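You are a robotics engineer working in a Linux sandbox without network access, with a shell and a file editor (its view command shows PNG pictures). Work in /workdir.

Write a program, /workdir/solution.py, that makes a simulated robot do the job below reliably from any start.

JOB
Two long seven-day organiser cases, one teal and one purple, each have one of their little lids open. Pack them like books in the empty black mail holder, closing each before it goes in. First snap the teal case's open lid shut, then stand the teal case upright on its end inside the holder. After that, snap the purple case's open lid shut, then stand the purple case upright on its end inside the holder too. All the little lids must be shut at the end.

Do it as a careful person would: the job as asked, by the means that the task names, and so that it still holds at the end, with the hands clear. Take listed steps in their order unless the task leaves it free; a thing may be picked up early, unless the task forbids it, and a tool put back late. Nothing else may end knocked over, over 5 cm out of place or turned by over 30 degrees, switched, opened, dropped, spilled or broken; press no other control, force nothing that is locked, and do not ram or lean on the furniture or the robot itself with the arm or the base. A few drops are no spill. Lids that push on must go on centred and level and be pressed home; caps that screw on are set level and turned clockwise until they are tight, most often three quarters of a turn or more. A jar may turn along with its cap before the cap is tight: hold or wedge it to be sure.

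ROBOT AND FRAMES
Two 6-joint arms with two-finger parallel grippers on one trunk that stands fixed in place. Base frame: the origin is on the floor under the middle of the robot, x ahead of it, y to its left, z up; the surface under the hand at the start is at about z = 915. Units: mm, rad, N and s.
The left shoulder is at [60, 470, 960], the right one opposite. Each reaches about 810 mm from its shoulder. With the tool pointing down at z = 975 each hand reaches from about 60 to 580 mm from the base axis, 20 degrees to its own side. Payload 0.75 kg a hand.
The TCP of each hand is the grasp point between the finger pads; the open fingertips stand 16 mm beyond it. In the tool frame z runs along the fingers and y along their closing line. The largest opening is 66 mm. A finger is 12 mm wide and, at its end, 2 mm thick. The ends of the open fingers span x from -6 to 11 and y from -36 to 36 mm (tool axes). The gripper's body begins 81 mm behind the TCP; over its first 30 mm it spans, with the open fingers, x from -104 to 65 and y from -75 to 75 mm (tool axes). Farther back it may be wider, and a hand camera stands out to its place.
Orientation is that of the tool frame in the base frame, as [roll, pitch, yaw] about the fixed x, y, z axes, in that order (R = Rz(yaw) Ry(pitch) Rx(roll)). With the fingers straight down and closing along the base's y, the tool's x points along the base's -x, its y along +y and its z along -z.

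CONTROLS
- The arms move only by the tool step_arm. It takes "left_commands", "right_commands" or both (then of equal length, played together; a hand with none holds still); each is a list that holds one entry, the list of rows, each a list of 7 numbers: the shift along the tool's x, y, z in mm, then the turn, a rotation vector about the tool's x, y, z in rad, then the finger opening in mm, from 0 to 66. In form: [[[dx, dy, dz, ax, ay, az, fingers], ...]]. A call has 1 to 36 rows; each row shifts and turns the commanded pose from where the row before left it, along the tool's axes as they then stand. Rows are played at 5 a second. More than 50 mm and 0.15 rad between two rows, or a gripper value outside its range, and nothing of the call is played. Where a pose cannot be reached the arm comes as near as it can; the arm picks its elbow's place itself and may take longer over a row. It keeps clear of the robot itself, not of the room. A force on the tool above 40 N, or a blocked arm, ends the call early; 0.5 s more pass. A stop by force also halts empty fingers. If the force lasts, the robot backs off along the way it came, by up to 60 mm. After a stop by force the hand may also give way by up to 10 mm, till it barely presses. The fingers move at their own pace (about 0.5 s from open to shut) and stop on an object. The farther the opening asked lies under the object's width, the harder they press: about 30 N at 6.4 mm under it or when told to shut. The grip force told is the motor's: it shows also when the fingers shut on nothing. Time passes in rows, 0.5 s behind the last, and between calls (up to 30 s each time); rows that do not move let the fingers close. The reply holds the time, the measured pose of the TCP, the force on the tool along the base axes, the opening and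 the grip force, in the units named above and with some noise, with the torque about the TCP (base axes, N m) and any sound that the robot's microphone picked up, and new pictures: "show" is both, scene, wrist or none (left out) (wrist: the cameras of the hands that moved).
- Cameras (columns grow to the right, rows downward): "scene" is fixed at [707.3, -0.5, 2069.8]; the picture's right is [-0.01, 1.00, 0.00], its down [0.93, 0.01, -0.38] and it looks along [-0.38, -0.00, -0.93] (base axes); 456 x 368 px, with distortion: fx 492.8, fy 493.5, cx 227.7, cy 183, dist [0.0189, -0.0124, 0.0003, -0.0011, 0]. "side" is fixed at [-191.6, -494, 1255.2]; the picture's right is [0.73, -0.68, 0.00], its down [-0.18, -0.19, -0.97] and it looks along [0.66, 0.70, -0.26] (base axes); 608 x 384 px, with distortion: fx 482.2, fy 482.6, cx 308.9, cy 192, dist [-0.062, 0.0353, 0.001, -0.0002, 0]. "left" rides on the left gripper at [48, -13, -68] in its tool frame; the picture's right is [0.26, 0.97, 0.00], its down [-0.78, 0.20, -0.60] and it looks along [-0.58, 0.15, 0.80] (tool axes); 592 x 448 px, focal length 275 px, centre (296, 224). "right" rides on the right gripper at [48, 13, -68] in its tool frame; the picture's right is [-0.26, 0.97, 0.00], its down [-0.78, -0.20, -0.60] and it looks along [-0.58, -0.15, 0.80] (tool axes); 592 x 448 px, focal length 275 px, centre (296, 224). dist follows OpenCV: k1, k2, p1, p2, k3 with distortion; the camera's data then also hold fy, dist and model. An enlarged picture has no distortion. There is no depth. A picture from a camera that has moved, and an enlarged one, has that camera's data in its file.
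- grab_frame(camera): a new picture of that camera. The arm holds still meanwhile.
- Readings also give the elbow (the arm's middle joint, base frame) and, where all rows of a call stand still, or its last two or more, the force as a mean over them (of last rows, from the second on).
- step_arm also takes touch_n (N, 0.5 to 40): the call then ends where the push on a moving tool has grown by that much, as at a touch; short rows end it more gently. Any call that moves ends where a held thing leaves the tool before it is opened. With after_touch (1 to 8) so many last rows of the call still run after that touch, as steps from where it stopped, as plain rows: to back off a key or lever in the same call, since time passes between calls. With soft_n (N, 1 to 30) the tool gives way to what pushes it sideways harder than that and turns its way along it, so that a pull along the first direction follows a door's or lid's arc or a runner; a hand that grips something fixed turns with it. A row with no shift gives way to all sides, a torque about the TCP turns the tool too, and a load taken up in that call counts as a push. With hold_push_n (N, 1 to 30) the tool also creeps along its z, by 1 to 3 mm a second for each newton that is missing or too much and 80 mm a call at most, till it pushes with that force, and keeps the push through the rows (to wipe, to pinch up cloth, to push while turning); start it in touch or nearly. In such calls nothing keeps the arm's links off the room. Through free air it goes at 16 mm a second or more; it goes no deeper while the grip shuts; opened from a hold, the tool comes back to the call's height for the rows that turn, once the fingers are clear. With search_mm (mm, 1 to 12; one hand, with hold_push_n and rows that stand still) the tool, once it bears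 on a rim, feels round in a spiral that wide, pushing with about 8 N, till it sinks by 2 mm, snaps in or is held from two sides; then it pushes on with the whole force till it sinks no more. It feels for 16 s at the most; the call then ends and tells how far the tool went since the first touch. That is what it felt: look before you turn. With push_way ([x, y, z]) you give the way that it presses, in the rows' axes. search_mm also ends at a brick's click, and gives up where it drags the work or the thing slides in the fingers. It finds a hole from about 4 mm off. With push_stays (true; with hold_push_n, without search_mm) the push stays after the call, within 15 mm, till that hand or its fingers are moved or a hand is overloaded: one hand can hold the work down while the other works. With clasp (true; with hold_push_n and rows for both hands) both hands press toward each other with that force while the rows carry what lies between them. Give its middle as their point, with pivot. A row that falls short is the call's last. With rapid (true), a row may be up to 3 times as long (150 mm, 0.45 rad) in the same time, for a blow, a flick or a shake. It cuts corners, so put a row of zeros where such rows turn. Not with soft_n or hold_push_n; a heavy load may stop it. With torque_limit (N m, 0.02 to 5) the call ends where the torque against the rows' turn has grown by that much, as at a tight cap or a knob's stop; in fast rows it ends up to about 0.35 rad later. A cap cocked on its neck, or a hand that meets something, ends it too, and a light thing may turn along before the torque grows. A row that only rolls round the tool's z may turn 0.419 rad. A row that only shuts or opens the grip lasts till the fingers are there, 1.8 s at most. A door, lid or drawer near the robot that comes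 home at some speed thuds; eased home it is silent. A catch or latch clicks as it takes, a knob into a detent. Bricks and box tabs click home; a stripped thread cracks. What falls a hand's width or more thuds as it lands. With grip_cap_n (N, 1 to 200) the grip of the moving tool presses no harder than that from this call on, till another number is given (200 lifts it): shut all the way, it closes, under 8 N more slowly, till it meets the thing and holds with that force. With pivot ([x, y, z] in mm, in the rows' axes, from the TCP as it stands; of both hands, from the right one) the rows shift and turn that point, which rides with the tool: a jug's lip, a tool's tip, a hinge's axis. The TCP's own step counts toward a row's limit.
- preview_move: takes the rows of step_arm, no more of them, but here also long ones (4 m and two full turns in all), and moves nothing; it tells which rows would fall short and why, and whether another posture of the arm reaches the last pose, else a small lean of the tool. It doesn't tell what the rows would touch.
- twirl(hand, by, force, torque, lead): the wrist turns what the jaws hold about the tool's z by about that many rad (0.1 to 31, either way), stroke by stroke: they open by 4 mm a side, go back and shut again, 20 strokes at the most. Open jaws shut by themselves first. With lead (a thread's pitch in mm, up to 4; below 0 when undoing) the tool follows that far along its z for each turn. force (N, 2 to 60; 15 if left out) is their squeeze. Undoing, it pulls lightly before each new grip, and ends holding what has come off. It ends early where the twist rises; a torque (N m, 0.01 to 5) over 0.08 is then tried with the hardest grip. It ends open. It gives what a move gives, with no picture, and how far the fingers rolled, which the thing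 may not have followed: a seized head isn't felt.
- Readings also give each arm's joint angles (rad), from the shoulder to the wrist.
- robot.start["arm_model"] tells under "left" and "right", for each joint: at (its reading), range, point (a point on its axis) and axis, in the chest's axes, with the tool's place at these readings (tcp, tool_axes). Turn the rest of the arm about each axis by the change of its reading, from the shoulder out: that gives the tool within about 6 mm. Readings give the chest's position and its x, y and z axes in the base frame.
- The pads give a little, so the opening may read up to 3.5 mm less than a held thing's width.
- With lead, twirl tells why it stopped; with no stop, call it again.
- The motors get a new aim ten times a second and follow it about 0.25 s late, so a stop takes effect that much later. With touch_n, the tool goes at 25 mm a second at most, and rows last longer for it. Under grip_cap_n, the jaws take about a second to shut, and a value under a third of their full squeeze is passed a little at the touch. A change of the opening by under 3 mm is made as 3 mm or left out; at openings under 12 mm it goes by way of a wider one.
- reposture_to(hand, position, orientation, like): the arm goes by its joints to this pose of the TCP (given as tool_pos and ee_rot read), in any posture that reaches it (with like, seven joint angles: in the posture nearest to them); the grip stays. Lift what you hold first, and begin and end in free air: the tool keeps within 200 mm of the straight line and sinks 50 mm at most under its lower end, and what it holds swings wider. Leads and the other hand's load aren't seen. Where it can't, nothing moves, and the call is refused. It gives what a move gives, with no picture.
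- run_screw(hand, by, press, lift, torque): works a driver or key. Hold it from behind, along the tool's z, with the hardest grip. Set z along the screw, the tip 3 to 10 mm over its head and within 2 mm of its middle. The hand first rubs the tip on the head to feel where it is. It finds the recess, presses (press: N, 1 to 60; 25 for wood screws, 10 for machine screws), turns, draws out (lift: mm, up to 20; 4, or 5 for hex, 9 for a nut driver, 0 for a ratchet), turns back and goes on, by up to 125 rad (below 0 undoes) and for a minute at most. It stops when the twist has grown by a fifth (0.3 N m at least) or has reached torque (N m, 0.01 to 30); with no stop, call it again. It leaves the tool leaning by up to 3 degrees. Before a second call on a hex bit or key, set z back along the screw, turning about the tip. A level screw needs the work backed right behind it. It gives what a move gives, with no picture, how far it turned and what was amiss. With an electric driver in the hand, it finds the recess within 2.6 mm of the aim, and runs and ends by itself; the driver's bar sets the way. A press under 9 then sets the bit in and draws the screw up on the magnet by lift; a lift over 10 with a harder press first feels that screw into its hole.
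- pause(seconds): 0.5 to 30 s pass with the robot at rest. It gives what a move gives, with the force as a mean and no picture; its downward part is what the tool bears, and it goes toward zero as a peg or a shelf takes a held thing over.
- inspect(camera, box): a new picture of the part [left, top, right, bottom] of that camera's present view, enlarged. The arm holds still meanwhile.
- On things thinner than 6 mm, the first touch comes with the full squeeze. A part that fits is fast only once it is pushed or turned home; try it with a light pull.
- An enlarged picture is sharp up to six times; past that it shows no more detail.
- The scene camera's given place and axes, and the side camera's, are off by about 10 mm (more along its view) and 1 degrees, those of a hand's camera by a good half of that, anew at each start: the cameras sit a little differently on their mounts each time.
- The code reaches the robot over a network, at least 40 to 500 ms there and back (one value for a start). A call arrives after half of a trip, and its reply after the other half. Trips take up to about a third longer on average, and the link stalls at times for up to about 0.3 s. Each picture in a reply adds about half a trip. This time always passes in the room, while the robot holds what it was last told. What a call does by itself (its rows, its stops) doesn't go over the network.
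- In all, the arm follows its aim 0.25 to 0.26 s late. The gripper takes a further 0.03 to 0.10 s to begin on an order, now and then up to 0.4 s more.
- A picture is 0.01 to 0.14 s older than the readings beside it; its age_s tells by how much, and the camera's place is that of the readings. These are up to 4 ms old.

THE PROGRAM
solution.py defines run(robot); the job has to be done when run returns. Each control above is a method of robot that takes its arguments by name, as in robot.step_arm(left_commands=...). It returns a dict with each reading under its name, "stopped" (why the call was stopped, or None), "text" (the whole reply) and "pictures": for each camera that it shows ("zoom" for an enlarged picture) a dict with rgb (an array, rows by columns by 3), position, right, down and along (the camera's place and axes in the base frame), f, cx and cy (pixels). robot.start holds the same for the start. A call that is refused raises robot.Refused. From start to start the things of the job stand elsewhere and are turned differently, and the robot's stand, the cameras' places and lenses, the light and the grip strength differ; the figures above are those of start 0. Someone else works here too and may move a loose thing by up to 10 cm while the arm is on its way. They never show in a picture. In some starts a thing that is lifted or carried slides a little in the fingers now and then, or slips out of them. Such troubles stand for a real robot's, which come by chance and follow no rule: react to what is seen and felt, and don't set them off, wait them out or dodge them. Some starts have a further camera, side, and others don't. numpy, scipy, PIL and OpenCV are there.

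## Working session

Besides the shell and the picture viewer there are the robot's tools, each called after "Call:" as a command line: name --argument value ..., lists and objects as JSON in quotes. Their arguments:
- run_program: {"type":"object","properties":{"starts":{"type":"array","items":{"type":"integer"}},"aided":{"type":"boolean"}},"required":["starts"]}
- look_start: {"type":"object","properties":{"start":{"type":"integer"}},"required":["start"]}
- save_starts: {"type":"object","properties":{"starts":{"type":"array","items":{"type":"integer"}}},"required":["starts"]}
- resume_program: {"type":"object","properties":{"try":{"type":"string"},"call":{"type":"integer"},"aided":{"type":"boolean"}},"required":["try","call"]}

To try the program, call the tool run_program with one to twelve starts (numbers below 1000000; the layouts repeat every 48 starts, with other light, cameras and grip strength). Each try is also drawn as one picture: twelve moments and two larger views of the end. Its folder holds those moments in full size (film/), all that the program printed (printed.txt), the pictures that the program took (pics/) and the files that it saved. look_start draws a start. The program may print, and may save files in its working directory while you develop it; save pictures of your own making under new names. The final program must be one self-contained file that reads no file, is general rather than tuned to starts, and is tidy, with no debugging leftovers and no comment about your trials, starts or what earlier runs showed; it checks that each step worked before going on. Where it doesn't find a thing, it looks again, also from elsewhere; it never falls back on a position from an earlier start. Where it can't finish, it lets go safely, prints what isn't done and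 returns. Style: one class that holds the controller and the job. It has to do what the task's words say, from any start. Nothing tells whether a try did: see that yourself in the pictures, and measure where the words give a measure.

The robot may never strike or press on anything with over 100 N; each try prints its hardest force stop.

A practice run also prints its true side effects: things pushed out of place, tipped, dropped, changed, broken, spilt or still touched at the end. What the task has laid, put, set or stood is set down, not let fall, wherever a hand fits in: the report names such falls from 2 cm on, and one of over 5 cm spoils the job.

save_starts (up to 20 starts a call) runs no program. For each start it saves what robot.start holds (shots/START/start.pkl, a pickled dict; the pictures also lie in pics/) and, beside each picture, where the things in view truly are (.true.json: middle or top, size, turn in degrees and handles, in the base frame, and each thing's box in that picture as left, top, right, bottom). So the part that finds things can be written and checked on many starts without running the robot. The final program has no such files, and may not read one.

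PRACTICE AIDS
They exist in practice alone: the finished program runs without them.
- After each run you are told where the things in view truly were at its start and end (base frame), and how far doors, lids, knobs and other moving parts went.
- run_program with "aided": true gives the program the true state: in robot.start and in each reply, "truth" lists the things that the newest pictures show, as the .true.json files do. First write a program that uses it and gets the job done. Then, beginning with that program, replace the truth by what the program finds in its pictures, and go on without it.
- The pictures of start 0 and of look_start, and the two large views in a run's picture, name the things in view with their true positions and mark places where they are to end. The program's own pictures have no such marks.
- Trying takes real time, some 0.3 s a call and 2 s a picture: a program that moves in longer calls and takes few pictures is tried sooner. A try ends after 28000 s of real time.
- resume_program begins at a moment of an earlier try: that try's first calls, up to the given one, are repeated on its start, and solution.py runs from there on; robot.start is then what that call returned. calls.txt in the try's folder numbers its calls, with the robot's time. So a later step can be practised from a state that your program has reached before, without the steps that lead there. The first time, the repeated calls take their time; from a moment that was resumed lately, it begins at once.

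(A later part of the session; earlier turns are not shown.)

```bash
cd /workdir; sed -n 1,330p src/job.py
```

```text
# ---------------------------------------------------------------- the job

class Packer:
    """Drives the robot through the job. A step that doesn't go as planned raises RuntimeError."""

    def __init__(self, robot):
        self.robot, self.now = robot, robot.start
        views = {name: make_view(picture) for name, picture in robot.start["pictures"].items()}
        self.cameras = {name: views[name] for name in ("scene", "side") if name in views}
        self.belief = blank_belief()
        for name, view in self.cameras.items():
            assume(self.belief, name, view.T, (8, 8, 8, 0.7, 0.7, 0.7))
        self.arms = [Record(side=side, skew=np.eye(4), jacobian=np.zeros((6, 6)), lead=np.zeros(6), avoid=[],
                            opening=WIDE_OPEN, home=None, seen_at=None, trail=[]) for side in SHOULDER]
        for arm in self.arms:
            arm.lens = inv(self.reading(arm)) @ views[arm.side].T
            arm.fingers = [self.finger_sight(arm, views[arm.side])]
            assume(self.belief, arm.side, np.eye(4), (3, 3, 3, 1.5, 1.5, 4))
            assume(self.belief, arm.side + " lens", arm.lens, (4, 4, 5, 0.4, 0.4, 0.4))
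        self.found = []        # the things whose places are known
        self.displaced = []    # those that the last look found somewhere else
        self.lids = {name: {} for name in ("holder",) + COLOURS}      # the open lids, with their angles
        self.packed = []       # the cases that stand in the holder
        self.held = None       # the case in the fingers: its colour, the arm, the grasp and the plan
        self.corner = None     # where the holder first stood, once it has been moved
        self.slots = None      # the places along the holder for the first case, with their costs
        self.aim = None        # the pose that a hand last went for
        self.shunned = []      # such poses that led to a setback
        self.clicks = 0
        self.unsure = True     # whether everything has to be looked at before the next step
        self.update(robot.start)

    # ------------------------------------------------------------ where things are

    def update(self, reply):
        """Take in a reply's readings."""
        self.now = reply
        for arm in self.arms:
            before, arm.jacobian = arm.jacobian, tool_jacobian(arm.side, self.joints(arm))
            carry_over(self.belief, arm.side, arm.jacobian - before)
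        self.believe(self.belief)

    def reading(self, arm):
        R = Rotation.from_euler("xyz", self.now[arm.side + "_ee_rot"]).as_matrix()
        return pose(R, self.now[arm.side + "_tool_pos"])

    def joints(self, arm):
        return np.delete(self.now[arm.side + "_joint angles"], 2)

    def width(self, arm):
        return self.now[arm.side + "_width"]

    def hand(self, arm):
        return self.reading(arm) @ arm.skew

    def reading_for(self, arm, T):
        """What the readings will be when the real hand is at T."""
        q = joints_for(arm, T)
        change = tool_jacobian(arm.side, q) - arm.jacobian if np.isfinite(q).all() else np.zeros((6, 6))
        return T @ inv(nudge(arm.skew, change @ self.belief.offsets[arm.side + " joints"]))

    def other(self, arm):
        return self.arms[arm is self.arms[0]]

    def chain(self, name):
        if self.held and name == self.held.colour:
            return [self.reading(self.held.arm), self.held.arm.side, name, inv(self.held.grasp)]
        return ["holder", name] if name in self.packed else [name]

    def where(self, name):
        return chained(self.belief, self.chain(name))

    def from_holder(self, colour):
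        return inv(self.where("holder")) @ self.where(colour)

    def grasp(self):
        """The hand in the held case's frame."""
        return inv(self.where(self.held.colour)) @ self.hand(self.held.arm)

    def shape(self, name):
        T = self.where(name)
        return holder_solid(T) if name == "holder" else case_solid(T, self.lids[name])

    def world(self, without=None):
        """The obstacles, as planning needs them."""
        H = self.where("holder")
        room = H if self.corner is None else self.corner
        cases = [colour for colour in COLOURS if colour != without and colour in self.found]
        return Record(H=H, room=room, holder=holder_solid(H), fixed=moved(room, KEEP_OUT) + ROBOT_STAND,
                      counter=box((*COUNTER_FROM, -400), (*COUNTER_TO, 0), room), shunned=self.shunned,
                      standing=[b for colour in cases if colour in self.packed for b in self.shape(colour)],
                      lying=[b for colour in cases if colour not in self.packed for b in self.shape(colour)])

    # ------------------------------------------------------------ looking

    def believe(self, belief):
        self.belief = belief
        for arm in self.arms:
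            arm.skew = belief.pose[arm.side]

    def wide_shots(self, margin, boxes=()):
        """The fixed cameras' pictures, enlarged round the boxes and the things found, with the cameras' chains."""
        corners = np.array(list(product((-1, 1), repeat=3)))
        boxes = [*boxes] + [b for name in self.found for b in self.shape(name)]
        points = np.vstack([apply(T, corners * half) for T, half in boxes])
        shots = []
        for camera, whole in self.cameras.items():
            X = apply(inv(self.belief.pose[camera]), points)
            u, rim = project(whole, X), margin * whole.K[0, 0] / X[:, 2].mean()
            half = min(((np.ptp(u, axis=0) + 2 * rim) / whole.size).max(), 1) * whole.size / 2
            middle = np.clip((u.min(0) + u.max(0)) / 2, half, whole.size - half)
            part = np.r_[middle - half, middle + half].round().astype(int).tolist()
            view = make_view(self.robot.inspect(camera=camera, box=part)["pictures"]["zoom"])
            shots.append((view, [camera, inv(whole.T) @ view.T]))
        return shots

    def whole_shots(self):
        return [(make_view(self.robot.grab_frame(camera=camera)["pictures"][camera]), [camera])
                for camera in self.cameras]

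    def hand_shot(self, arm):
        view = make_view(self.robot.grab_frame(camera=arm.side)["pictures"][arm.side])
        return view, [self.reading(arm), arm.side, arm.side + " lens"]

    def sights(self, shots, name):
        balls = [arm_balls(arm.side, self.joints(arm), self.width(arm), arm.skew) for arm in self.arms]
        centres, radii = map(np.concatenate, zip(*balls))
        others = [b for other in self.found if other != name for b in self.shape(other)]
        sights = []
        for view, eye in shots:
            T = chained(self.belief, eye)
            screens = others + [self.world().counter] * bool(T[2, 3] < COUNTER_Z + 10)
            sights.append(Record(name=name, lids=self.lids[name], view=view, eye=eye, thing=self.chain(name),
                                 depth=depth_map(view, T, centres, radii, screens)))
        return sights

    def finger_sight(self, arm, view):
        return Record(name=arm.side + " lens", lids={}, opening=self.width(arm), view=view, eye=[arm.side + " lens"],
                      thing=[], depth=np.full(view.im.shape[:2], 1e4, np.float32))

    def calibrate(self, arm, sight):
        """Find out how a hand's camera sits on its mount, from its first sights of the open fingers."""
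        arm.fingers.append(sight)
        best = identify(self.belief, arm.fingers, lens_poses(arm.lens, arm.fingers), (1.5, 1.5, 2, 0.4, 0.4, 0.4))
        if arm.seen_at is None or best.score > support(self.belief, arm.fingers) + 20:
            loosen(best.belief, arm.side, (3, 3, 3, 0, 0, 0))
            self.believe(best.belief)

    def find_holder(self, shots):
        """Search for the holder, among the poses that leave the cases on the counter."""
        cases = [self.where(colour)[:, 3] for colour in COLOURS if colour in self.found]
        sights = self.sights(shots, "holder")
        T = poses_on_counter(self.belief, sights, [np.eye(4)], cases[-1] if cases else AHEAD, 450)
        astray = sum(~on_counter((inv(T) @ case)[:, :2], (0, 0, 0, 70)) for case in cases) + np.zeros(len(T))
        best = identify(self.belief, sights, best_fits(self.belief, sights, T[astray == astray.min()], 5), 30 * LEVEL)
        if best.score < 15:
            raise RuntimeError("the holder is not to be seen")
        self.believe(best.belief)
        self.found = [name for name in self.found if name != "holder"] + ["holder"]

    def case_fits(self, sights, here):
        """The best fits of a case, last known to be 'here', among ever less likely kinds of poses."""
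        def fit(T, free, spread):
            return identify(self.belief, sights, best_fits(self.belief, sights, T, 3, free), spread)

        def lying(rests):
            return poses_on_counter(self.belief, sights, rests, AHEAD, 500)

        H = self.where("holder")
        if "holder" in self.found and is_inside(inv(H) @ here):
            yield identify(self.belief, sights, [here], 3 * ANYHOW)
        yield fit(lying(RESTS[:1]), LEVEL, 30 * LEVEL)
        if "holder" in self.found:
            yield fit(H @ poses_in_holder(), ANYHOW, 6 * ANYHOW)
            yield fit(lying(RESTS[1:]), LEVEL, 10 * LEVEL + ANYHOW)
            yield fit(lying(propped_rests()), ANYHOW, 6 * ANYHOW)

    def find_case(self, colour, shots):
        """Search for a case and note whether it stands in the holder; whether it was found."""
        here, best = self.where(colour), Record(score=-15, share=0)
        self.found, self.packed = ([name for name in names if name != colour] for names in (self.found, self.packed))
        assume(self.belief, colour, here, ANYHOW)
        for fit in self.case_fits(self.sights(shots, colour), here):
            if fit.score > best.score + 20:
                best = fit
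            if best.share > 0.75:
                break
        if best.score < 5:
            return False
        self.believe(best.belief)
        self.found.append(colour)
        self.lids[colour] = {**dict.fromkeys(self.lids[colour], AJAR), **best.lids}
        if "holder" in self.found and is_packed(self.from_holder(colour)) and not self.lids[colour]:
            self.note_packed(colour)
        return True

    def note_packed(self, colour):
        assume(self.belief, colour, self.from_holder(colour), (4, 4, 2, 3, 3, 3))
        self.packed.append(colour)

    def seek(self, colour):
        """Search for a case with a hand's camera as well, over the counter and over the holder."""
        for spot in apply(self.world().room, (60, -170, 0)), apply(self.where("holder"), (0, 0, RIM)):
            plan = safest([plan_overlook(arm, self.belief.pose[arm.side + " lens"], spot, self.world())
                           for arm in self.arms])
            self.reach(plan.arm, plan.pose)
            self.look(plan.arm)
            found = self.find_case(colour, self.whole_shots() + [self.hand_shot(plan.arm)])
            self.park(plan.arm)
            if found:
                return
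        raise RuntimeError(f"{title(colour)} is not to be seen")

    def has_moved(self, name, shots):
        """Whether a thing on the counter is now better seen somewhere else; if so, it is believed to be there."""
        sights, here = self.sights(shots, name), self.where(name)
        near = poses_on_counter(self.belief, sights, [rest_of(here)], here[:2, 3], 140)
        places = best_fits(self.belief, sights, near, 2)
        fits, way = fit_at(self.belief, sights, np.array([here, places[0]])), twist(here, places[0])
        if fits[1] < fits[0] + 0.05 or np.linalg.norm(way[:2]) < 9 and abs(np.sin(way[5])) < 0.07:
            return False
        best = identify(self.belief, sights, places, 10 * LEVEL)
        if best.score < max(identify(self.belief, sights, [here], 2 * LEVEL).score, 0) + 40:
            return False
        self.believe(best.belief)
        far = size_of(twist(here, self.where(name))) > 12
        if far and name == "holder" and self.corner is None:
            self.corner = here
        return far

    def has_slid(self, sights, belief):
        """Whether the held case is better seen somewhere else in the fingers than that belief has it."""
        if share_seen(belief, sights) > 0.7:
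            return False
        colour, slip = self.held.colour, self.belief.pose[self.held.colour]
        places = [slip, *best_fits(self.belief, sights, poses_in_hand(slip), 2, ANYHOW)]
        best = identify(self.belief, sights, places, 6 * ANYHOW)
        if best.score < support(belief, sights) + 25:
            return False
        assume(self.belief, colour, best.belief.pose[colour], 2 * ANYHOW)
        return True

    def look(self, arm, wide=True):
        """Bring the belief up to date with a hand's camera and, if wide, the fixed ones; each thing's sights."""
        if arm.seen_at is None:
            self.grip(arm, WIDE_OPEN / 2)
            arm.fingers.append(self.finger_sight(arm, self.hand_shot(arm)[0]))
            self.grip(arm, WIDE_OPEN)
        close, shots = self.hand_shot(arm), self.wide_shots(70) if wide else []
        fingers = [] if self.held else [self.finger_sight(arm, close[0])]
        if fingers and arm.opening and len(arm.fingers) < 7:
            self.calibrate(arm, *fingers)
        loose = [name for name in self.found if self.chain(name) == [name]]
        self.displaced = [name for name in loose if wide and self.has_moved(name, shots)]
        for name in loose:
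            loosen(self.belief, name, LEVEL)
        way = 0 if arm.seen_at is None else min(np.linalg.norm(self.joints(arm) - arm.seen_at), 1)
        loosen(self.belief, arm.side, np.repeat([1 + 2 * way, 0.7 + way], 3))
        arm.seen_at = self.joints(arm)
        if self.held:
            loosen(self.belief, self.held.colour, (3, 1, 3, 2, 4, 2))
        seen = {name: self.sights(shots + [close], name) for name in self.found}
        sights = sum(seen.values(), [])
        belief = adjusted(self.belief, sights + fingers)
        if self.held and self.has_slid(seen[self.held.colour], belief):
            belief = adjusted(self.belief, sights)
        sound = [sight for sight in sights if share_seen(belief, [sight]) > 0.25]
        self.believe(belief if len(sound) == len(sights) else adjusted(self.belief, sound + fingers))
        return seen

    def confirm(self, sights):
        """Make sure that the last look saw a thing where it is believed to be, and found nothing moved."""
        if self.displaced:
            self.aim = None
            raise RuntimeError(f"{title(self.displaced[0])} has been moved")
        if max(support(self.belief, [sight]) for sight in sights) < 10:
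            raise RuntimeError(f"{title(sights[0].name)} is not seen where it should be")

    def first_look(self):
        """Find the things roughly, before an arm moves far; if the holder is hidden, draw the hands back a little."""
        shots = self.whole_shots()
        for colour in COLOURS:
            self.find_case(colour, shots)
        try:
            self.find_holder(self.wide_shots(300) if self.found else shots)
        except RuntimeError:
            for arm in self.arms:
                self.play(arm, np.array([shift(-30, 0, 20) @ self.hand(arm)]), 6)
                arm.trail.clear()
            raise

    def survey(self):
        """Move both arms out of the way and find everything afresh."""
        if "holder" not in self.found:
            self.first_look()
        for arm in self.arms:
            self.park(arm)
        shots = self.wide_shots(50, [box(*WORK_AREA, self.world().room)])
        if self.arms[0].avoid:
            self.has_moved("holder", shots)
        else:
            self.find_holder(shots)
        for arm in self.arms:
            arm.avoid = arm_solid(self.other(arm).side, self.other(arm).home)
        for colour in [colour for colour in COLOURS if not self.find_case(colour, shots)]:
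            self.seek(colour)

    # ------------------------------------------------------------ moving

    def waypoints(self, arm, poses):
        """The commands that take the hand through the poses: a joint that turns back gets a lead on its friction."""
        q, start = inverse(arm.side, self.reading(arm)), arm.lead
        for T in poses:
            goal = inverse(arm.side, T)
            if np.isfinite(goal - q).all():
                most, before = slack(arm.side, goal), arm.lead
                arm.lead = np.clip(before + 6 * (goal - q), -most, most)
                if np.abs(arm.lead - before).max() > 0.005:
                    yield forward(arm.side, q + arm.lead - start)[0]
                T = forward(arm.side, goal + arm.lead - start)[0]
            yield T
            q = goal

    def play(self, arm, poses, step=12, **options):
        """Move the hand through the given poses, at most 'step' mm a row."""
        here, rows, goals = self.reading(arm), [], [self.reading_for(arm, T) for T in poses]
        for goal in goals if options else self.waypoints(arm, goals):
            d = twist(here, goal)
```

```bash
cd /workdir; sed -n 331,650p src/job.py
```

```text
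            count = int(max(np.linalg.norm(d[:3]), 280 * np.linalg.norm(d[3:])) / step) + 1
            for T in nudge(here, d * np.arange(1, count + 1)[:, None] / count):
                rows.append([*twist(np.eye(4), inv(here) @ T).tolist(), float(arm.opening)])
                here = T
        arm.trail.append(self.hand(arm))
        for first in range(0, len(rows), 36):
            self.update(self.robot.step_arm(**{arm.side + "_commands": [rows[first:first + 36]]}, **options))
            self.clicks += "heard" in self.now and "click" in str(self.now["heard"])
            if options or self.now["stopped"]:
                arm.lead = slack(arm.side, self.joints(arm)) * (0, 1, 0, 0, 0, 0)
            if self.held and self.width(self.held.arm) < 15:
                colour, self.held, self.aim = self.held.colour, None, None
                self.found.remove(colour)
                raise RuntimeError(f"{title(colour)} has slipped out of the fingers")
            if self.now["stopped"]:
                raise RuntimeError(f"the {arm.side} arm has met something")
            if "out of reach" in self.now["text"] and size_of(twist(self.hand(arm), poses[-1])) > 20:
                raise RuntimeError(f"the {arm.side} arm fell short")

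    def move(self, arm, T, within=2.0, step=12):
        """Move the hand straight to T, and make up for what the soft joints fall short."""
        for attempt in range(8):
            self.play(arm, np.array([T, T]), step)
            if size_of(twist(self.hand(arm), T)) < within + max(attempt - 2, 0):
                return
        raise RuntimeError(f"the {arm.side} hand is held up")

    def grip(self, arm, opening):
        arm.opening = opening
        self.play(arm, np.array([self.hand(arm)] * 2))

    def press(self, arm, force, over=None):
        """Let the hand sink till it presses with that force; meanwhile it goes to, or stays, over the given pose."""
        here = self.hand(arm)
        T = here if over is None else shift(z=here[2, 3] - over[2, 3]) @ over
        self.play(arm, np.array([T] * 8), 4, hold_push_n=force, push_way=(-here[2, :3]).tolist())

    def travel(self, arm, goal):
        """Take the arm to a posture, round all obstacles."""
        held = self.held if self.held and self.held.arm is arm else None
        load, world = held and inv(self.grasp()), self.world(held and held.colour)
        mover = Record(**{**vars(arm), "avoid": arm_solid(self.other(arm).side, self.joints(self.other(arm)))})
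        way = plan_travel(mover, self.joints(arm), goal, load, world) if leeway(goal) > -0.02 else None
        if way is None:
            raise RuntimeError(f"there is no clear way for the {arm.side} arm")
        for a, b in zip(way, way[1:]):
            q = joint_line(a, b, 25 if held else 32)
            for part in np.array_split(q, len(q) // 12 + 1):
                self.play(arm, forward(arm.side, part)[0] @ mover.skew, 40)
                arm.trail.clear()

    def reach(self, arm, T):
        self.park(self.other(arm))
        self.aim = T
        self.travel(arm, joints_for(arm, T))
        self.move(arm, T, 4)

    def back_off(self, arm):
        """Lift shut fingers off whatever they touch; take others back the way they came out of free air."""
        trail, shut = np.array(arm.trail[::-1]), self.width(arm) < 15
        try:
            if shut:
                self.move(arm, shift(z=55) @ self.hand(arm), 15)
            if not self.held:
                self.grip(arm, WIDE_OPEN)
            if not shut:
                self.play(arm, trail, 8)
        finally:
            arm.trail.clear()

    def park(self, arm):
        if arm.home is None:
            eyes = [self.belief.pose[camera][:3, 3] for camera in self.cameras]
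            arm.home = resting_posture(arm, self.joints(arm), eyes, self.world())
        if np.abs(self.joints(arm) - arm.home).max() > 0.15:
            self.travel(arm, arm.home)

    # ------------------------------------------------------------ the steps

    def stroke(self, colour, plan):
        """Lead the shut fingers, by sight, along a stroke's path till they hover where they are to press."""
        arm = plan.arm
        self.reach(arm, self.where(colour) @ plan.path[0])
        self.confirm(self.look(arm)[colour])
        self.grip(arm, 0)
        self.move(arm, self.where(colour) @ plan.path[0], 3)
        self.move(arm, self.where(colour) @ plan.path[1], 3)
        self.look(arm, wide=False)
        self.move(arm, self.where(colour) @ plan.path[1])
        self.play(arm, self.where(colour) @ plan.path[2:], 5)
        self.move(arm, self.where(colour) @ plan.path[-1], step=5)

    def lift_off(self, colour, plan):
        """End a stroke: lift the fingers off the case, open them and look at it; its sights."""
        arm = plan.arm
        self.move(arm, shift(z=30) @ self.hand(arm), 8)
        self.move(arm, self.where(colour) @ plan.path[0], 10)
        self.grip(arm, WIDE_OPEN)
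        arm.trail.clear()
        loosen(self.belief, colour, 6 * LEVEL)
        return self.look(arm)[colour]

    def drag(self, colour, plan):
        """Draw a case along the counter with the fingertips on its lids."""
        self.stroke(colour, plan)
        start = self.where(colour)
        self.press(plan.arm, 7, start @ plan.path[-1])
        for _ in range(2):
            self.press(plan.arm, 7, shift(*plan.way) @ start @ plan.path[-1])
        assume(self.belief, colour, shift(*plan.way) @ start, 3 * LEVEL)
        self.lift_off(colour, plan)
        if size_of(twist(shift(*plan.way) @ start, self.where(colour))) > 0.6 * np.linalg.norm(plan.way):
            raise RuntimeError(f"{title(colour)} has not followed the fingers")

    def shut_lid(self, colour):
        """Sweep an open lid forward with the fingertips and press it, harder and harder, till it clicks."""
        plan = plan_closing(self.arms, self.where(colour), self.lids[colour], self.world(colour))
        if plan.risk > TOO_RISKY:
            raise RuntimeError(f"the open lid of {title(colour)} is out of reach")
        arm, lids, clicks = plan.arm, self.lids[colour], self.clicks
        lid = min(lids)
        try:
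            self.stroke(colour, plan)
            lids[lid] = AJAR
            loosen(self.belief, colour, 2 * LEVEL)
            self.look(arm, wide=False)
            spot = self.where(colour) @ plan.path[-1]
            self.move(arm, spot, 1.5, 5)
            for force in (8, 12, 16, 20, 24, 27, 30):
                if self.clicks == clicks:
                    self.press(arm, force, spot)
        finally:
            if self.clicks > clicks:
                del lids[lid]
        sights = self.lift_off(colour, plan)
        if lid in lids and support(self.belief, with_lids(sights, {})) > support(self.belief, sights) + 20:
            del lids[lid]
        lids.update(read_lids(self.belief, sights, (20, 45, 70)))
        if lid in lids:
            raise RuntimeError(f"the lid of {title(colour)} has not snapped shut")

    def take(self, colour):
        """Pick a case up, in the grasp that suits its way into the holder."""
        world, K = self.world(colour), self.where(colour)
        later = [other for other in self.unpacked() if other != colour]
        if later and self.slots is None:
            self.slots = slot_costs(self.arms, self.where(later[0]), world)
        slots = self.slots if later else dict.fromkeys(SLOTS, 0)
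        faces = range(4) if is_inside(self.from_holder(colour)) and not self.lids[colour] else [face_up(K)]
        plan = safest([Record(**vars(plan_standing(self.arms, face, K, slots, world)), face=face) for face in faces])
        if plan.risk > TOO_RISKY:
            raise RuntimeError(f"there is no safe grasp on {title(colour)}")
        arm, plan.slots, plan.start = plan.arm, slots, K
        self.reach(arm, K @ plan.grasp @ shift(z=-55))
        self.confirm(self.look(arm)[colour])
        self.move(arm, self.where(colour) @ plan.grasp @ shift(z=-40))
        self.confirm(self.look(arm, wide=False)[colour])
        self.move(arm, self.where(colour) @ plan.grasp @ shift(z=-34), 1.5)
        self.move(arm, self.where(colour) @ plan.grasp, step=6)
        self.grip(arm, 0)
        if not 20 < self.width(arm) < 58:
            raise RuntimeError(f"the fingers have missed {title(colour)}")
        grasp = inv(self.where(colour)) @ self.hand(arm)
        grasp = grasp @ shift(y=(inv(grasp) @ plan.grasp)[1, 3])      # the fingers have centred the case
        self.held = Record(colour=colour, arm=arm, grasp=grasp, plan=plan)
        assume(self.belief, colour, np.eye(4), (2, 1.5, 2, 3, 3, 3))
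        arm.trail = [pick_path(self.hand(arm))[-1]]
        self.move(arm, arm.trail[0], 8, 8)
        arm.trail.clear()
        self.confirm(self.look(arm)[colour])

    def steer(self, target, within):
        """Bring the held case, by sight, to the pose that target() gives."""
        arm, colour = self.held.arm, self.held.colour
        for _ in range(4):
            self.move(arm, target() @ self.grasp(), 1.5, 8)
            self.confirm(self.look(arm)[colour])
            miss = size_of(twist(self.where(colour), target()))
            if miss < within:
                return
        if miss > 2.5 * within:
            raise RuntimeError(f"{title(colour)} doesn't follow the hand")

    def let_go(self):
        """Set the held case down on what lies just under it, open the fingers and draw them back."""
        arm, colour, start = self.held.arm, self.held.colour, self.hand(self.held.arm)
        for step in range(4):
            before = self.hand(arm)[2, 3]
            self.press(arm, 2, start)
            if step and before - self.hand(arm)[2, 3] < 1.5:
                break
        T = self.where(colour)
        if height_of(T) > FLOOR + 12:
            raise RuntimeError(f"{title(colour)} has not come down")
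        self.held = None
        assume(self.belief, colour, T, (4, 4, 2, 2, 2, 3))
        arm.trail = [self.hand(arm) @ shift(z=-50)]
        self.grip(arm, WIDE_OPEN)
        self.move(arm, arm.trail[0], 10, 6)
        arm.trail.clear()

    def lay_down(self, goal):
        """Lay the held case on the counter, at the goal or as near it as its grasp allows."""
        arm, colour, world = self.held.arm, self.held.colour, self.world(self.held.colour)
        places = lying_places(self.held.plan.face, world)
        risks = pick_table(arm, places, self.grasp()[None], world)[:, 0]
        best = (risks + (np.abs(places - goal)[:, :3] * (10, 10, 10, 0.1)).max((1, 2))).argmin()
        if risks[best] > TOO_RISKY:
            raise RuntimeError(f"there is no place to lay {title(colour)} down")
        self.reach(arm, shift(z=45) @ places[best] @ self.grasp())
        self.confirm(self.look(arm)[colour])
        self.steer(lambda: shift(z=14) @ places[best], 4)
        self.let_go()
        assume(self.belief, colour, places[best], 6 * LEVEL)
        self.confirm(self.look(arm)[colour])

    def way_in(self):
        """The held case's path into the holder, in the holder's frame; None if its grasp allows no safe one."""
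        held, world = self.held, self.world(self.held.colour)
        risk, path = placings(held.arm, self.grasp()[None], np.sign(held.plan.path[-1][2, :1]), held.plan.slots, world)
        return inv(world.H) @ path[0] if risk[0] < held.plan.risk + 8 else None

    def stand(self, path):
        """Lower the held case along its path into the holder and leave it standing there."""
        arm, colour = self.held.arm, self.held.colour
        self.reach(arm, self.where("holder") @ path[0] @ self.grasp())
        seen = self.look(arm)
        self.confirm(seen[colour])
        self.confirm(seen["holder"])
        path = self.way_in()
        if path is None:
            raise RuntimeError(f"{title(colour)} can't go in as it is held")
        if size_of(twist(self.from_holder(colour), path[0])) > 30:
            self.reach(arm, self.where("holder") @ path[0] @ self.grasp())
        for k, within in ((1, 5), (2, None), (3, 5), (4, None), (5, 3)):
            if within:
                self.steer(lambda: self.where("holder") @ path[k], within)
            else:
                self.move(arm, self.where("holder") @ path[k] @ self.grasp(), 3, 8)
        self.let_go()
        self.note_packed(colour)
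        self.look(arm)
        self.unsure = True

    def advance(self, colour):
        """Take the next step with a case."""
        if self.held:
            plan = self.held.plan
            path = None if plan.path is None or self.lids[colour] else self.way_in()
            if path is None:
                self.lay_down(plan.start if plan.goal is None else plan.goal)
            else:
                self.stand(path)
            return
        K = self.where(colour)
        flat = K[2, 2] > 0.99 and height_of(K) < 8
        plan = flat and plan_dragging(self.arms, K, self.lids[colour], self.world(colour))
        if plan:
            self.drag(colour, plan)
        elif self.lids[colour] and K[2, 2] > 0.9:
            self.shut_lid(colour)
        else:
            self.take(colour)

    def attempt(self, step):
        """Take stock if need be, then take a step; whether all went well."""
        self.aim = None
        try:
            if self.unsure:
                for arm in self.arms:
                    if arm.trail:
                        self.back_off(arm)
                if not self.held:
                    self.survey()
                self.unsure = False
            step()
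            return True
        except (RuntimeError, self.robot.Refused) as trouble:
            print("setback:", trouble)
            self.shunned += [self.aim] * (self.aim is not None)
            self.unsure = True
            return False

    def unpacked(self):
        return [colour for colour in COLOURS if colour not in self.packed]

    def go_on(self):
        if self.unpacked():
            self.advance(self.held.colour if self.held else self.unpacked()[0])

    def withdraw(self):
        if self.held:
            self.lay_down(self.held.plan.start)
        for arm in self.arms:
            self.park(arm)

    def run(self):
        setbacks = 0
        for _ in range(MOST_STEPS):
            setbacks += not self.attempt(self.go_on)
            if setbacks > MOST_SETBACKS or not (self.unsure or self.unpacked()):
                break
        for _ in range(3):
            if not self.unpacked() or self.attempt(self.withdraw):
                break
        for colour in self.unpacked():
            if self.lids[colour]:
                print(f"not done: a lid of {title(colour)} is open")
            print(f"not done: {title(colour)} doesn't stand in the holder")


def run(robot):
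    Packer(robot).run()
```

```bash
cd /workdir; cat dev/trace.py; cat dev/replay.py; ls runs | tail -12; head -50 runs/014_start49/trace.txt
```

```text
# ======== dev only: tracing
import pickle,time,functools,traceback,os
np.set_printoptions(suppress=True,linewidth=200,precision=1)
DAYS=['sunday','monday','tuesday','wednesday','thursday','friday','saturday']
def true_case(T,name):
    A,B=[],[]
    for t in T:
        w=t['name'].split()
        if w[-1]=='lid' and w[-2] in DAYS and (w[0]=='spare')==(name=='purple'):
            F=lid_frame(DAYS.index(w[-2]),np.radians(t['now']))
            A+=[F[:3,3],apply(F,(0,-49.3,6.5)),F[:3,3]+(100,0,0)]; p=np.array(t['pivot'])
            B+=[p,t['handles'][0],p-100*np.array(t['axis'])]
    if not A: return None
    A,B=np.array(A),np.array(B,float); R=Rotation.align_vectors(B-B.mean(0),A-A.mean(0))[0].as_matrix()
    return pose(R,B.mean(0)-R@A.mean(0))
def true_pose(T,name):
    if name!='holder': return true_case(T,name)
    for t in T:
        if t['name']=='mail holder': return pose(turn(2,np.radians(t['yaw'])),(*t.get('centre',t.get('top'))[:2],915))
def f6(d): return '('+' '.join(f'{x:.0f}' for x in d[:3])+'|'+' '.join(f'{x:.1f}' for x in np.degrees(d[3:]))+')'
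class Rec:
    def __init__(s,robot): s.r=robot; s.start=robot.start; s.Refused=robot.Refused; s.log=[]; s.truth={}; s.n=0; s.times={}
    def __getattr__(s,name):
        def call(**kw):
            t0=time.time(); r=getattr(s.r,name)(**kw); k=name+':'+kw.get('camera',''); c=s.times.setdefault(k,[0,0]); c[0]+=1; c[1]+=time.time()-t0; s.n+=1; s.log.append((name,kw,r))
            if name=='step_arm': s.truth={}
            for n in('holder',)+COLOURS:
                T=true_pose(r.get('truth') or [],n)
                if T is not None: s.truth[n]=T
            ex=[k for k in r if 'heard' in k or 'reach' in k or 'fell' in k]
            if ex or r.get('stopped'): out('     !',s.n,ex,r.get('stopped'))
            return r
        return call
LINES=[]
def out(*a): LINES.append(' '.join(map(str,a)))
def traced(name,post=None,pre=None):
    f=getattr(Packer,name)
    def g(self,*a,**k):
        if pre: pre(self,*a,**k)
        r=f(self,*a,**k)
        if post: post(self,r,*a,**k)
        return r
    setattr(Packer,name,g)
def errs(self):
    tr=self.robot.truth; txt=''
    for n in self.found:
        if n in tr: txt+=f" e{n[0]}{f6(twist(tr[n],self.where(n)))}"
    return txt
def after_look(self,r,arm=None,wide=True):
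    txt=f"   look #{self.robot.n}"
    for n,S in r.items(): txt+=f" {n[0]}:"+','.join('%d/%d'%tuple(agreement(s,relation(self.belief,s)[0])) for s in S)
    if arm: txt+=' skew'+f6(twist(np.eye(4),arm.skew))
    if self.held: txt+=' slip'+f6(twist(np.eye(4),self.belief.pose[self.held.colour]))+f' w{self.width(arm or self.held.arm)}'
    out(txt+errs(self))
    if DRAW: DRAW(self,r)
DRAW=None
traced('look',after_look)
def _found(s,r,n,sh):
    S=s.sights(sh,n) if sh and r is not False else []
    out(f'  found {n} #{s.robot.n}',r,f6(twist(np.eye(4),s.where(n))),s.lids[n] and {i:round(a/DEG) for i,a in s.lids[n].items()},'PACKED'*(n in s.packed),','.join('%d/%d'%tuple(agreement(x,relation(s.belief,x)[0])) for x in S),errs(s))
traced('find_case',_found); traced('find_holder',lambda s,r,sh: _found(s,r,'holder',sh))
traced('calibrate',lambda s,r,a,x: out(f'   lens #{s.robot.n}',twist(a.lens,s.belief.pose[a.side+' lens'])[:3],[int(100*share_seen(s.belief,[f])) for f in a.fingers]))
traced('has_slid',lambda s,r,*a: r and out('   SLID #%d'%s.robot.n))
traced('move',lambda s,r,a,T,*x,**k: size_of(twist(s.hand(a),T))>4 and out(f'   move #{s.robot.n} miss',f6(twist(T,s.hand(a)))))
def _pp(s,a,f,o=None): s._z=s.hand(a)
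traced('press',lambda s,r,a,f,o=None: out(f'   press {f} #{s.robot.n}',f6(twist(s._z,s.hand(a))),s.now[a.side+'_ft_force']),_pp)
for _n in('survey','seek','drag','shut_lid','take','lay_down','stand','let_go','back_off','park'):
    if hasattr(Packer,_n) and _n!='park': traced(_n,pre=lambda s,*a,_n=_n,**k: out(f"{_n} {a[0] if a and isinstance(a[0],str) else ''} #{s.robot.n} t={s.now['clock']:.0f}"))
def traced_plan(name,show):
    f=globals()[name]
    def g(*a,**k):
        t=time.time(); p=f(*a,**k); out(f'  {name} {time.time()-t:.0f}s',show(p,*a)); return p
    globals()[name]=g
def h3(K,H): K=inv(H)@K; return f"({K[0,3]:.0f},{K[1,3]:.0f},{np.degrees(np.arctan2(K[1,0],K[0,0])):.0f})"
def show_standing(p,arms,face,K,slots,w):
    if not np.isfinite(p.risk): return 'none'
    t=f"{p.arm.side} risk {p.risk:.1f} pick {pick_table(p.arm,K[None],p.grasp[None],w)[0,0]:.1f} face {face} from {h3(K,w.room)} grasp {p.grasp[:3,3]} z{p.grasp[:3,2]} x{p.grasp[:3,0]}"
    if p.goal is not None: return t+' goal '+h3(p.goal,w.room)
    P=inv(w.H)@p.path; return t+f" slot {P[-1][:2,3]} facing {np.degrees(np.arctan2(-P[-1][1,2],-P[-1][0,2])):.0f} tilt {np.degrees(np.arcsin(P[0][0,0])):.0f}"+'\n      '+breakdown(p.arm,p.grasp,p.path,w)
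def breakdown(arm,G,path,w):
    T=path@G; T=np.concatenate([T,T[-1:]@shift(z=-45)]); q=joints_for(arm,T); m=np.minimum(q-JOINT_MIN,JOINT_MAX-q); i,j=np.unravel_index(m.argmin(),m.shape)
    c=forward(arm.side,q)[1]; L,r=link_balls(c); f,p=finger_balls(64),palm_balls(arm.side); F,P=apply(T,f[:,:3]),apply(T,p[:,:3]); t=f"q{j+1}={q[i,j]:.2f}@{i} m{m[i,j]:.2f}"
    for n,g in dict(fH=gaps(F,f[:,3],w.holder),pH=gaps(P,p[:,3],w.holder),lH=gaps(L,r,w.holder),fS=gaps(F,f[:,3],w.standing),pS=gaps(P,p[:,3],w.standing),lS=gaps(L,r,w.standing),own=gaps_to_own_arm(P[:,:-3],p[:-3,3],c),lF=gaps(L,r,w.fixed+[w.counter]+arm.avoid),pF=gaps(P,p[:,3],w.fixed+[w.counter]+arm.avoid),cW=gaps(apply(path,CASE_POINTS),0,holder_walls(w.H,15)),cS=gaps(apply(path,CASE_POINTS),0,w.standing)).items():
        if g.min()<18: t+=f" {n}={g.min():.0f}@{g.argmin()}"
    return t
_ps=plan_standing; traced_plan('plan_standing',show_standing); _sc=slot_costs
def slot_costs(*a):
    global plan_standing
    keep,plan_standing,t=plan_standing,_ps,time.time()
    try: c=_sc(*a)
    finally: plan_standing=keep
    out(f'  slots {time.time()-t:.0f}s',np.array(list(c.values()))); return c
traced('stroke',pre=lambda s,c,p: out(f"  stroke 0s {p.arm.side} risk {getattr(p,'risk',0):.1f} z{p.path[0][:3,2]} x{p.path[0][:3,0]} at {p.path[-1][:3,3]}",getattr(p,'way','')))
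_print=print
def print(*a): out('PRINT',*a); _print(*a)
def run(robot):
    r=Rec(robot); t=time.time(); p=None
    try: p=Packer(r); p.run()
    except Exception: out(traceback.format_exc()[-1500:]); _print(LINES[-1][-100:])
    finally:
        out(f'end #{r.n} real {time.time()-t:.0f}s',{k:(n,round(x/n,1)) for k,(n,x) in r.times.items()})
        if not os.environ.get('REPLAY'):
            open('trace.txt','w').write('\n'.join(LINES)+'\n'); pickle.dump((robot.start,r.log),open('log.pkl','wb'))
# replay.py RUN [stop_call] [draw_from]: feeds a logged run to the current sources; resyncs on pictures
import sys,os,pickle
os.environ['REPLAY']='1'
exec(''.join(open(f'/workdir/src/{f}.py').read() for f in('geometry','vision','planning','job'))+open('/workdir/dev/trace.py').read())
sys.path.insert(0,'/workdir/dev'); from mont import mont
class End(BaseException): pass
class Fake:
    class Refused(Exception): pass
    def __init__(s,run,stop):
        s.start,s.log=pickle.load(open(f'/workdir/runs/{run}/log.pkl','rb')); s.i=0; s.stop=min(stop,len(s.log)); s.last=dict(s.start); s.start=s.last; s.idle=0; s.used=set()
    def step_arm(s,**kw):
        while s.i in s.used: s.i+=1
        if s.i>=s.stop: raise End
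        key=lambda kw: [(k,v[0][-1][6]) if 'comm' in k else k for k,v in kw.items()]
        j=s.i
        while j<s.stop and s.log[j][0]=='step_arm':
            if key(s.log[j][1])==key(kw): s.last=dict(s.log[j][2]); s.i=j+1; s.idle=0; return s.last
            j+=1
        s.idle+=1
        if s.idle>40: raise End
        return s.last
    def pic(s,name,camera):
        while s.i<s.stop:
            j=s.i
            while j<len(s.log) and s.log[j][0]!='step_arm':
                if j not in s.used and s.log[j][0]==name and s.log[j][1]['camera']==camera: s.used.add(j); REC[0].n=j; return s.log[j][2]
                j+=1
            if j>=s.stop: break
            s.i=j+1; s.last.clear(); s.last.update(s.log[j][2]); P[0].update(s.last)
        raise End
    def grab_frame(s,camera): return s.pic('grab_frame',camera)
    def inspect(s,camera,box): return s.pic('inspect',camera)
def draw_sights(belief,S):
    ims=[]
    for view in {id(s.view):s.view for s in S}.values():
        im=(255*(np.clip(view.im,0,255)/255)**0.7).astype(np.uint8)[...,::-1].copy()
        for s in S:
            if s.view is not view: continue
            M=relation(belief,s)[0]; f=match(s,M,4)
            if f is None: continue
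            for u,r,w in zip(project(view,apply(M,f.P)),misses(view,M,f),f.weight):
                cv2.circle(im,tuple(np.round(u).astype(int).tolist()),1,(0,255,0) if w>0 and abs(r)<1.6 else (0,0,255),-1)
        ims.append(im)
    return ims
Packer.move=lambda s,arm,T,*a,**k: [s.play(arm,T[None],40) for _ in range(2)]
REC=[None]; P=[None]; PICS={}
def replay(run,stop=10**6,draw_from=10**6,quiet=False):
    global DRAW,out
    r=Rec(Fake(run,stop)); REC[0]=r; p=P[0]=Packer(r)
    def d(self,res):
        if r.n>=draw_from: PICS[r.n]=draw_sights(self.belief,[s for S in res.values() for s in S])
    DRAW=d
    if not quiet: out=lambda *a: _print(*a,flush=True)
    try: p.run()
    except (End,RuntimeError): pass
    return p
if __name__=='__main__':
    a=sys.argv; p=replay(a[1],*map(int,a[2:]))
    if PICS: mont([im for k in PICS for im in PICS[k]][-9:],3,'/tmp/replay.png',0.8)
012_start75
012_start99
013_start1
014_start171
014_start49
014_start51
014_start55
014_start56
014_start60
014_start64
014_start81
014_start88
survey  #0 t=0
  found teal #2 True (508 100 915|0.2 -0.3 -150.7) {3: 70}  207/236,282/335  et(-0 4 -0|-0.6 -0.4 0.1)
  found purple #2 True (555 -37 915|0.1 -0.1 67.1) {5: 70}  311/336,179/310  et(1 9 -0|-0.6 -0.5 -0.0) ep(0 9 -1|0.3 0.5 0.1)
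  found holder #4 None (395 143 915|-0.1 0.1 45.4) {}  127/210,132/136  et(2 8 -0|-0.6 -0.5 -0.1) ep(1 8 -1|0.3 0.5 0.1) eh(3 5 0|-0.1 0.0 0.4)
  found holder #10 None (395 144 915|-0.0 0.1 45.4) {}  136/237,174/192  et(3 8 -1|-0.7 -0.5 -0.3) ep(3 9 -1|0.3 -0.0 0.0) eh(3 6 -0|-0.0 0.1 0.4)
  found teal #10 True (511 104 915|0.1 -0.0 -150.9) {3: 70}  203/220,239/268  ep(2 9 -1|0.3 0.0 0.0) eh(3 6 -0|-0.0 0.1 0.4) et(3 9 -1|-0.6 -0.3 -0.3)
  found purple #10 True (557 -37 914|0.0 -0.1 67.1) {5: 70}  324/336,216/279  eh(3 6 -0|-0.0 0.1 0.4) et(3 9 -1|-0.6 -0.3 -0.3) ep(3 9 -1|0.3 -0.0 0.0)
drag teal #10 t=19
  stroke 0s right risk 0.0 z[-0.5 -0.4 -0.8] x[-0.8  0.6  0.1] at [74.6  5.3 50.3] [-52.4 -60.5  -0.1]
   look #22 h:128/219,71/87,63/158 t:132/156,260/296,7/108 p:313/336,218/279,0/0 skew(0 0 0|0.0 0.0 0.0) eh(3 6 -0|-0.0 0.1 0.3) et(3 9 -0|-0.5 -0.4 -0.1) ep(2 9 -1|0.3 0.5 -0.1)
   look #31 h:4/68 t:40/101 p:0/0 skew(10 -16 -17|2.4 2.6 -2.7) eh(2 6 -0|-0.0 0.1 0.3) et(2 9 -0|-0.5 -0.4 -0.1) ep(2 9 -1|0.3 0.5 -0.0)
     ! 37 [] stopped in row 5 (right hand): the force on the tool passed its limit at 40 N (the readings are from after the stop); the commanded pose is now the measured one
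PRINT setback: the right arm has met something
back_off  #37 t=72
   move #38 miss (-1 -2 -4|-0.5 0.2 0.3)
survey  #39 t=76
  found teal #45 True (511 106 915|0.0 -0.0 -150.9) {3: 70}  199/220,241/270  eh(2 6 0|-0.0 0.1 0.3) ep(2 9 -1|0.3 0.0 -0.0) et(2 9 -1|-1.1 -0.5 -0.3)
  found purple #45 True (557 -37 915|0.0 -0.1 67.1) {5: 70}  324/336,231/279  eh(2 6 0|-0.1 0.1 0.3) et(2 9 -1|-1.1 -0.5 -0.3) ep(2 9 -1|0.3 -0.0 0.0)
drag teal #45 t=85
  stroke 0s right risk 0.0 z[-0.5 -0.4 -0.8] x[-0.9  0.3  0.4] at [74.4  4.4 51. ] [-52.4 -60.5  -0. ]
   look #54 h:116/202,79/100,5/181 t:159/180,253/291,56/152 p:317/336,224/280,0/0 skew(12 -10 -17|2.2 3.4 -2.3) eh(3 7 0|-0.0 0.1 0.2) et(3 10 -0|-0.6 -0.4 -0.1) ep(2 10 -1|0.3 0.5 0.0)
   look #61 h:0/128 t:52/99 p:0/0 skew(14 -9 -16|2.3 3.5 -1.9) eh(3 7 0|-0.0 0.1 0.2) et(2 10 -0|-0.6 -0.4 -0.1) ep(2 10 -1|0.3 0.5 0.0)
     ! 71 [] stopped in row 4 (right hand): the force on the tool passed its limit at 40 N (the readings are from after the stop); the commanded pose is now the measured one
PRINT setback: the right arm has met something
back_off  #71 t=136
   move #72 miss (1 -2 5|0.1 -0.6 -0.2)
survey  #73 t=140
  found teal #79 True (512 108 915|0.1 -0.0 -151.1) {3: 70}  202/220,232/267  eh(3 7 0|-0.0 0.1 0.2) ep(3 10 -1|0.3 -0.0 -0.0) et(3 9 -1|-1.1 -0.5 -0.5)
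  found purple #79 True (558 -36 915|0.0 -0.1 67.1) {5: 70}  327/336,230/279  eh(3 7 0|-0.0 0.1 0.2) et(3 9 -1|-1.1 -0.5 -0.5) ep(3 10 -1|0.3 -0.0 -0.0)
drag teal #79 t=149
  stroke 0s right risk 0.0 z[-0.5 -0.6 -0.6] x[ 0.9 -0.4 -0.4] at [69.2  8.6 50.9] [-28.8 -74.6  -0.1]
   look #86 h:117/229,89/102,92/101 t:148/165,229/271,164/177 p:260/284,210/280,2/8 skew(-6 3 6|0.8 -0.2 -1.1) eh(2 8 0|0.0 0.1 0.1) et(3 9 -0|-0.5 -0.4 0.0) ep(2 9 -1|0.3 0.5 -0.1)
   look #92 h:52/52 t:86/141 p:0/0 skew(-6 3 6|0.8 0.3 -1.0) eh(1 9 0|0.0 0.1 0.1) et(3 9 -0|-0.5 -0.4 0.1) ep(2 9 -1|0.3 0.5 -0.1)
   press 7 #99 (-1 2 -8|0.8 0.1 0.1) [1.4, 0.2, 10.1]
   press 7 #100 (-30 -70 -4|0.4 -0.0 0.0) [9.3, 9.7, 12.5]
   press 7 #101 (-1 -6 -1|-1.3 0.1 0.2) [5.4, 9.0, 13.5]
   look #108 h:137/240,107/110,97/112 t:206/227,207/234,180/204 p:277/300,185/259,21/33 skew(-7 3 7|0.7 -0.6 -0.9) eh(5 7 0|0.1 0.2 0.2) et(5 8 -0|-0.4 -0.3 -0.3) ep(5 8 -1|0.3 0.5 -0.0)
shut_lid teal #108 t=202
  stroke 0s right risk 0.7 z[-0.5 -0.2 -0.8] x[ 0.7 -0.6 -0.3] at [ 1.3 -5.7 53.7] 
   look #115 h:126/240,72/88,0/0 t:231/248,238/268,92/162 p:224/248,177/269,153/162 skew(-6 4 4|0.8 -0.5 -1.0) eh(4 7 0|0.1 0.2 0.2) et(4 8 -0|-0.4 -0.3 -0.2) ep(4 8 -0|0.3 0.5 -0.1)
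   look #120 h:0/0 t:111/195 p:76/88 skew(-5 4 4|1.0 -0.4 -0.9) eh(4 7 0|0.1 0.1 0.2) et(4 8 -0|-0.4 -0.3 -0.3) ep(4 8 -0|0.3 0.5 -0.0)
   look #125 h:24/24 t:55/96 p:20/27 skew(-5 4 5|1.7 -0.5 -0.8) eh(4 7 0|0.1 0.1 0.2) et(4 8 -0|-0.5 -0.4 -0.3) ep(4 7 -1|0.3 0.4 0.1)
   press 8 #128 (4 2 -3|1.6 -1.6 -0.3) [14.8, 16.5, 9.9]
     ! 129 ['heard'] None
   press 12 #129 (-1 -1 -2|0.3 -0.3 0.2) [9.7, 10.6, 16.4]
   move #131 miss (0 1 4|0.1 -0.2 -0.1)
   look #137 h:127/240,88/101,0/0 t:249/266,254/288,108/175 p:251/260,178/271,158/165 skew(-4 4 4|1.0 -0.8 -1.0) eh(4 7 0|0.1 0.1 0.1) et(4 8 -0|-0.5 -0.4 -0.4) ep(3 8 -0|0.3 0.5 -0.2)
take teal #137 t=247
  slots 7s [28.2 28.2 28.2  1.3  0. ]
  plan_standing 3s right risk 9.3 pick 0.3 face 0 from (-22,-135,167) grasp [104.1  -4.   22.9] z[-0.7  0.  -0.7] x[-0.7  0.   0.7] goal (-40,-125,180)
```

```bash
cd /workdir; cat dev/mock.py; cat dev/mockall.sh dev/mv.sh; cat dev/sub.py
```

```text
# kinematic mock with oracle vision: mock.py [v] layouts...
import sys,os,pickle,time
os.environ['REPLAY']='1'
exec(''.join(open(f'/workdir/src/{f}.py').read() for f in('geometry','vision','planning','job'))+open('/workdir/dev/trace.py').read())
Ls=pickle.load(open('/workdir/dev/layouts.pkl','rb'))
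class Mock:
    class Refused(Exception): pass
    def __init__(s,k):
        s.start=pickle.load(open(next(p for p in (f'/workdir/shots/{k+48*j}/start.pkl' for j in range(99)) if os.path.exists(p)),'rb')); s.O=dict(Ls[k]['O']); s.lids={'teal':{3:70*DEG},'purple':{5:70*DEG},'holder':{}}
        s.now={a:b for a,b in s.start.items() if a!='pictures'}; s.held=None; s.room=s.O['holder']; s.low={}; s.n=0; s.truth={}; s.rows=0
        s.T={a:pose(Rotation.from_euler('xyz',s.now[a+'_ee_rot']).as_matrix(),s.now[a+'_tool_pos']) for a in SHOULDER}
    def note(s,k,g):
        if g<s.low.get(k,(8,))[0]: s.low[k]=(round(float(g)),s.n)
    def step_arm(s,left_commands=None,right_commands=None,hold_push_n=None,push_way=None):
        a='left' if left_commands else 'right'; rows=np.array((left_commands or right_commands)[0]); text=''; s.n+=1; r=s.now=dict(s.now); r['stopped']=None; r.pop('heard',0); T0=s.T[a]
        assert len(rows)<=36 and np.linalg.norm(rows[:,:3],axis=1).max()<=50 and np.linalg.norm(rows[:,3:6],axis=1).max()<=0.15
        r['clock']+=0.2*len(rows)+0.8
        for row in rows:
            T=s.T[a]@pose(Rotation.from_rotvec(row[3:6]).as_matrix(),row[:3]); q=inverse(a,T)
            if np.isnan(q).any() and s.n<2: continue
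            if not leeway(q+(0,0,0.3*(q[2]<1),0,0,0))>-0.1: text='out of reach'; break
            s.T[a]=T; r[a+'_joint angles']=np.insert(q,2,0)
            if row[6]<10 and not s.held:
                was=r[a+'_width']; r[a+'_width']=0
                for c in COLOURS:
                    p=apply(inv(s.O[c]),T[:3,3])
                    if abs(p[0])<119 and abs(p[1])<20 and -8<p[2]<34 and was!=0: s.held=(a,c,inv(T)@s.O[c]); r[a+'_width']=49
            elif row[6]>=10:
                r[a+'_width']=row[6]
                if s.held and s.held[0]==a: s.held=None
            if s.held and s.held[0]==a: s.O[s.held[1]]=T@s.held[2]
            P,rad=arm_balls(a,q,r[a+'_width'],np.eye(4)); o='left' if a=='right' else 'right'
            for k,b in dict(holder=holder_solid(s.O['holder']),room=moved(s.room,KEEP_OUT)+ROBOT_STAND,arm=arm_solid(o,np.delete(r[o+'_joint angles'],2))).items():
                s.note(k,gaps(P,rad,b))
                if s.held and s.held[0]==a: s.note('case-'+k,gaps(apply(s.O[s.held[1]],CASE_POINTS),0,holder_walls(s.O['holder']) if k=='holder' else b))
        if hold_push_n and s.held:
            d=shift(z=915+4*bool(abs(s.O[s.held[1]][2,0])>0.7)-apply(s.O[s.held[1]],CASE_POINTS)[:,2].min()); s.T[a]=d@s.T[a]; s.O[s.held[1]]=d@s.O[s.held[1]]; r[a+'_joint angles']=np.insert(inverse(a,s.T[a]),2,0)
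        elif hold_push_n:
            c=min(COLOURS,key=lambda c: gaps(T0[None,:3,3],0,case_solid(s.O[c])))
            if hold_push_n>7: r['heard']='click'; s.lids[c]={}
            else: s.O[c]=shift(*(s.T[a]-T0)[:2,3])@s.O[c]
        r[a+'_tool_pos']=s.T[a][:3,3]; r[a+'_ee_rot']=Rotation.from_matrix(s.T[a][:3,:3]).as_euler('xyz'); r['text']=text
        return r
class Oracle(Packer):
    def wide_shots(s,*a): return []
    whole_shots=wide_shots
    def find(s,name):
        s.belief.pose[name]=inv(chained(s.belief,s.chain(name)[:-1]))@s.robot.O[name]; s.found=list(dict.fromkeys(s.found+[name])); return True
    def find_holder(s,shots): s.find('holder')
    def find_case(s,c,shots): s.lids[c]=dict(s.robot.lids[c]); return s.find(c)
    def waypoints(s,arm,poses): return poses
    def has_moved(s,*a): return False
    def confirm(s,*a): pass
    def look(s,arm=None,*a,**k):
        if not s.held:
            for n in s.found: s.find(n)
        return {n:[Record(name=n)] for n in s.found}
def read_lids(belief,sights,angles=0): return dict(CUR.lids[sights[0].name])
if __name__=='__main__':
    V='v' in sys.argv; _pt=plan_travel
    def plan_travel(*a):
        t=time.time(); w=_pt(*a); TT.append(time.time()-t)
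        if w is None or TT[-1]>1.5: pickle.dump(a,open(f'/tmp/way_{k}_{CUR.n}.pkl','wb'))
        return w
    _print0=_print; _print=lambda *a: None
    for k in [int(a) for a in sys.argv[1:] if a.isdigit()] or sorted(Ls):
        MOST_SETBACKS=1; CUR=Mock(k); t=time.time(); LINES.clear(); TT=[]; p=Oracle(CUR)
        try: p.run()
        except Exception: out('PRINT '+traceback.format_exc()[-300:])
        if V: _print0('\n'.join(l for l in LINES if 'press' not in l or 'p' in sys.argv))
        risks=[l.split('risk ')[1].split()[0]+l.split()[2][0]+'M'*('goal' in l)+'D'*('stroke' in l and l.count('[')>3) for l in LINES if 'risk' in l]
        _print0(k,len(p.packed),f"t={CUR.now['clock']:.0f} cpu {time.time()-t:.0f} travel {sum(TT):.0f}",' '.join(risks),CUR.low,sorted({l[6:].replace('setback: ','') for l in LINES if l.startswith('PRINT')}) or '',flush=True)
#!/bin/bash
export OMP_NUM_THREADS=1 OPENBLAS_NUM_THREADS=1; cd /workdir; rm -f /tmp/way_*.pkl
L=$(python -c "import pickle;print(*sorted(pickle.load(open('dev/layouts.pkl','rb'))))"); [ $# -gt 0 ] && L="$@"
echo $L | tr ' ' '\n' | xargs -P2 -n3 timeout 400 python -W ignore dev/mock.py > /tmp/mock.txt 2>&1; sort -n /tmp/mock.txt | cut -c1-250
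#!/bin/bash
# verbose mock, condensed
export OMP_NUM_THREADS=1 OPENBLAS_NUM_THREADS=1; cd /workdir; rm -f /tmp/mv_*.txt
echo "$@" | tr ' ' '\n' | xargs -P2 -I{} sh -c "timeout 400 python -W ignore dev/mock.py v {} > /tmp/mv_{}.txt 2>&1"
for k in "$@"; do cat /tmp/mv_$k.txt; done | grep -v '^let_go\|^survey\|^take\|stroke\|^shut\|^stand\|^lay' | sed 's/plan_standing //; s/face 0 //; s/ x\[[^]]*\]//' | cut -c1-200
def sub(path,pairs):
    path='/workdir/src/'+path+'.py' if '/' not in path else path
    s=open(path).read()
    for a,b in pairs:
        assert s.count(a)==1,(path,s.count(a),a)
        s=s.replace(a,b)
    open(path,'w').write(s)
```

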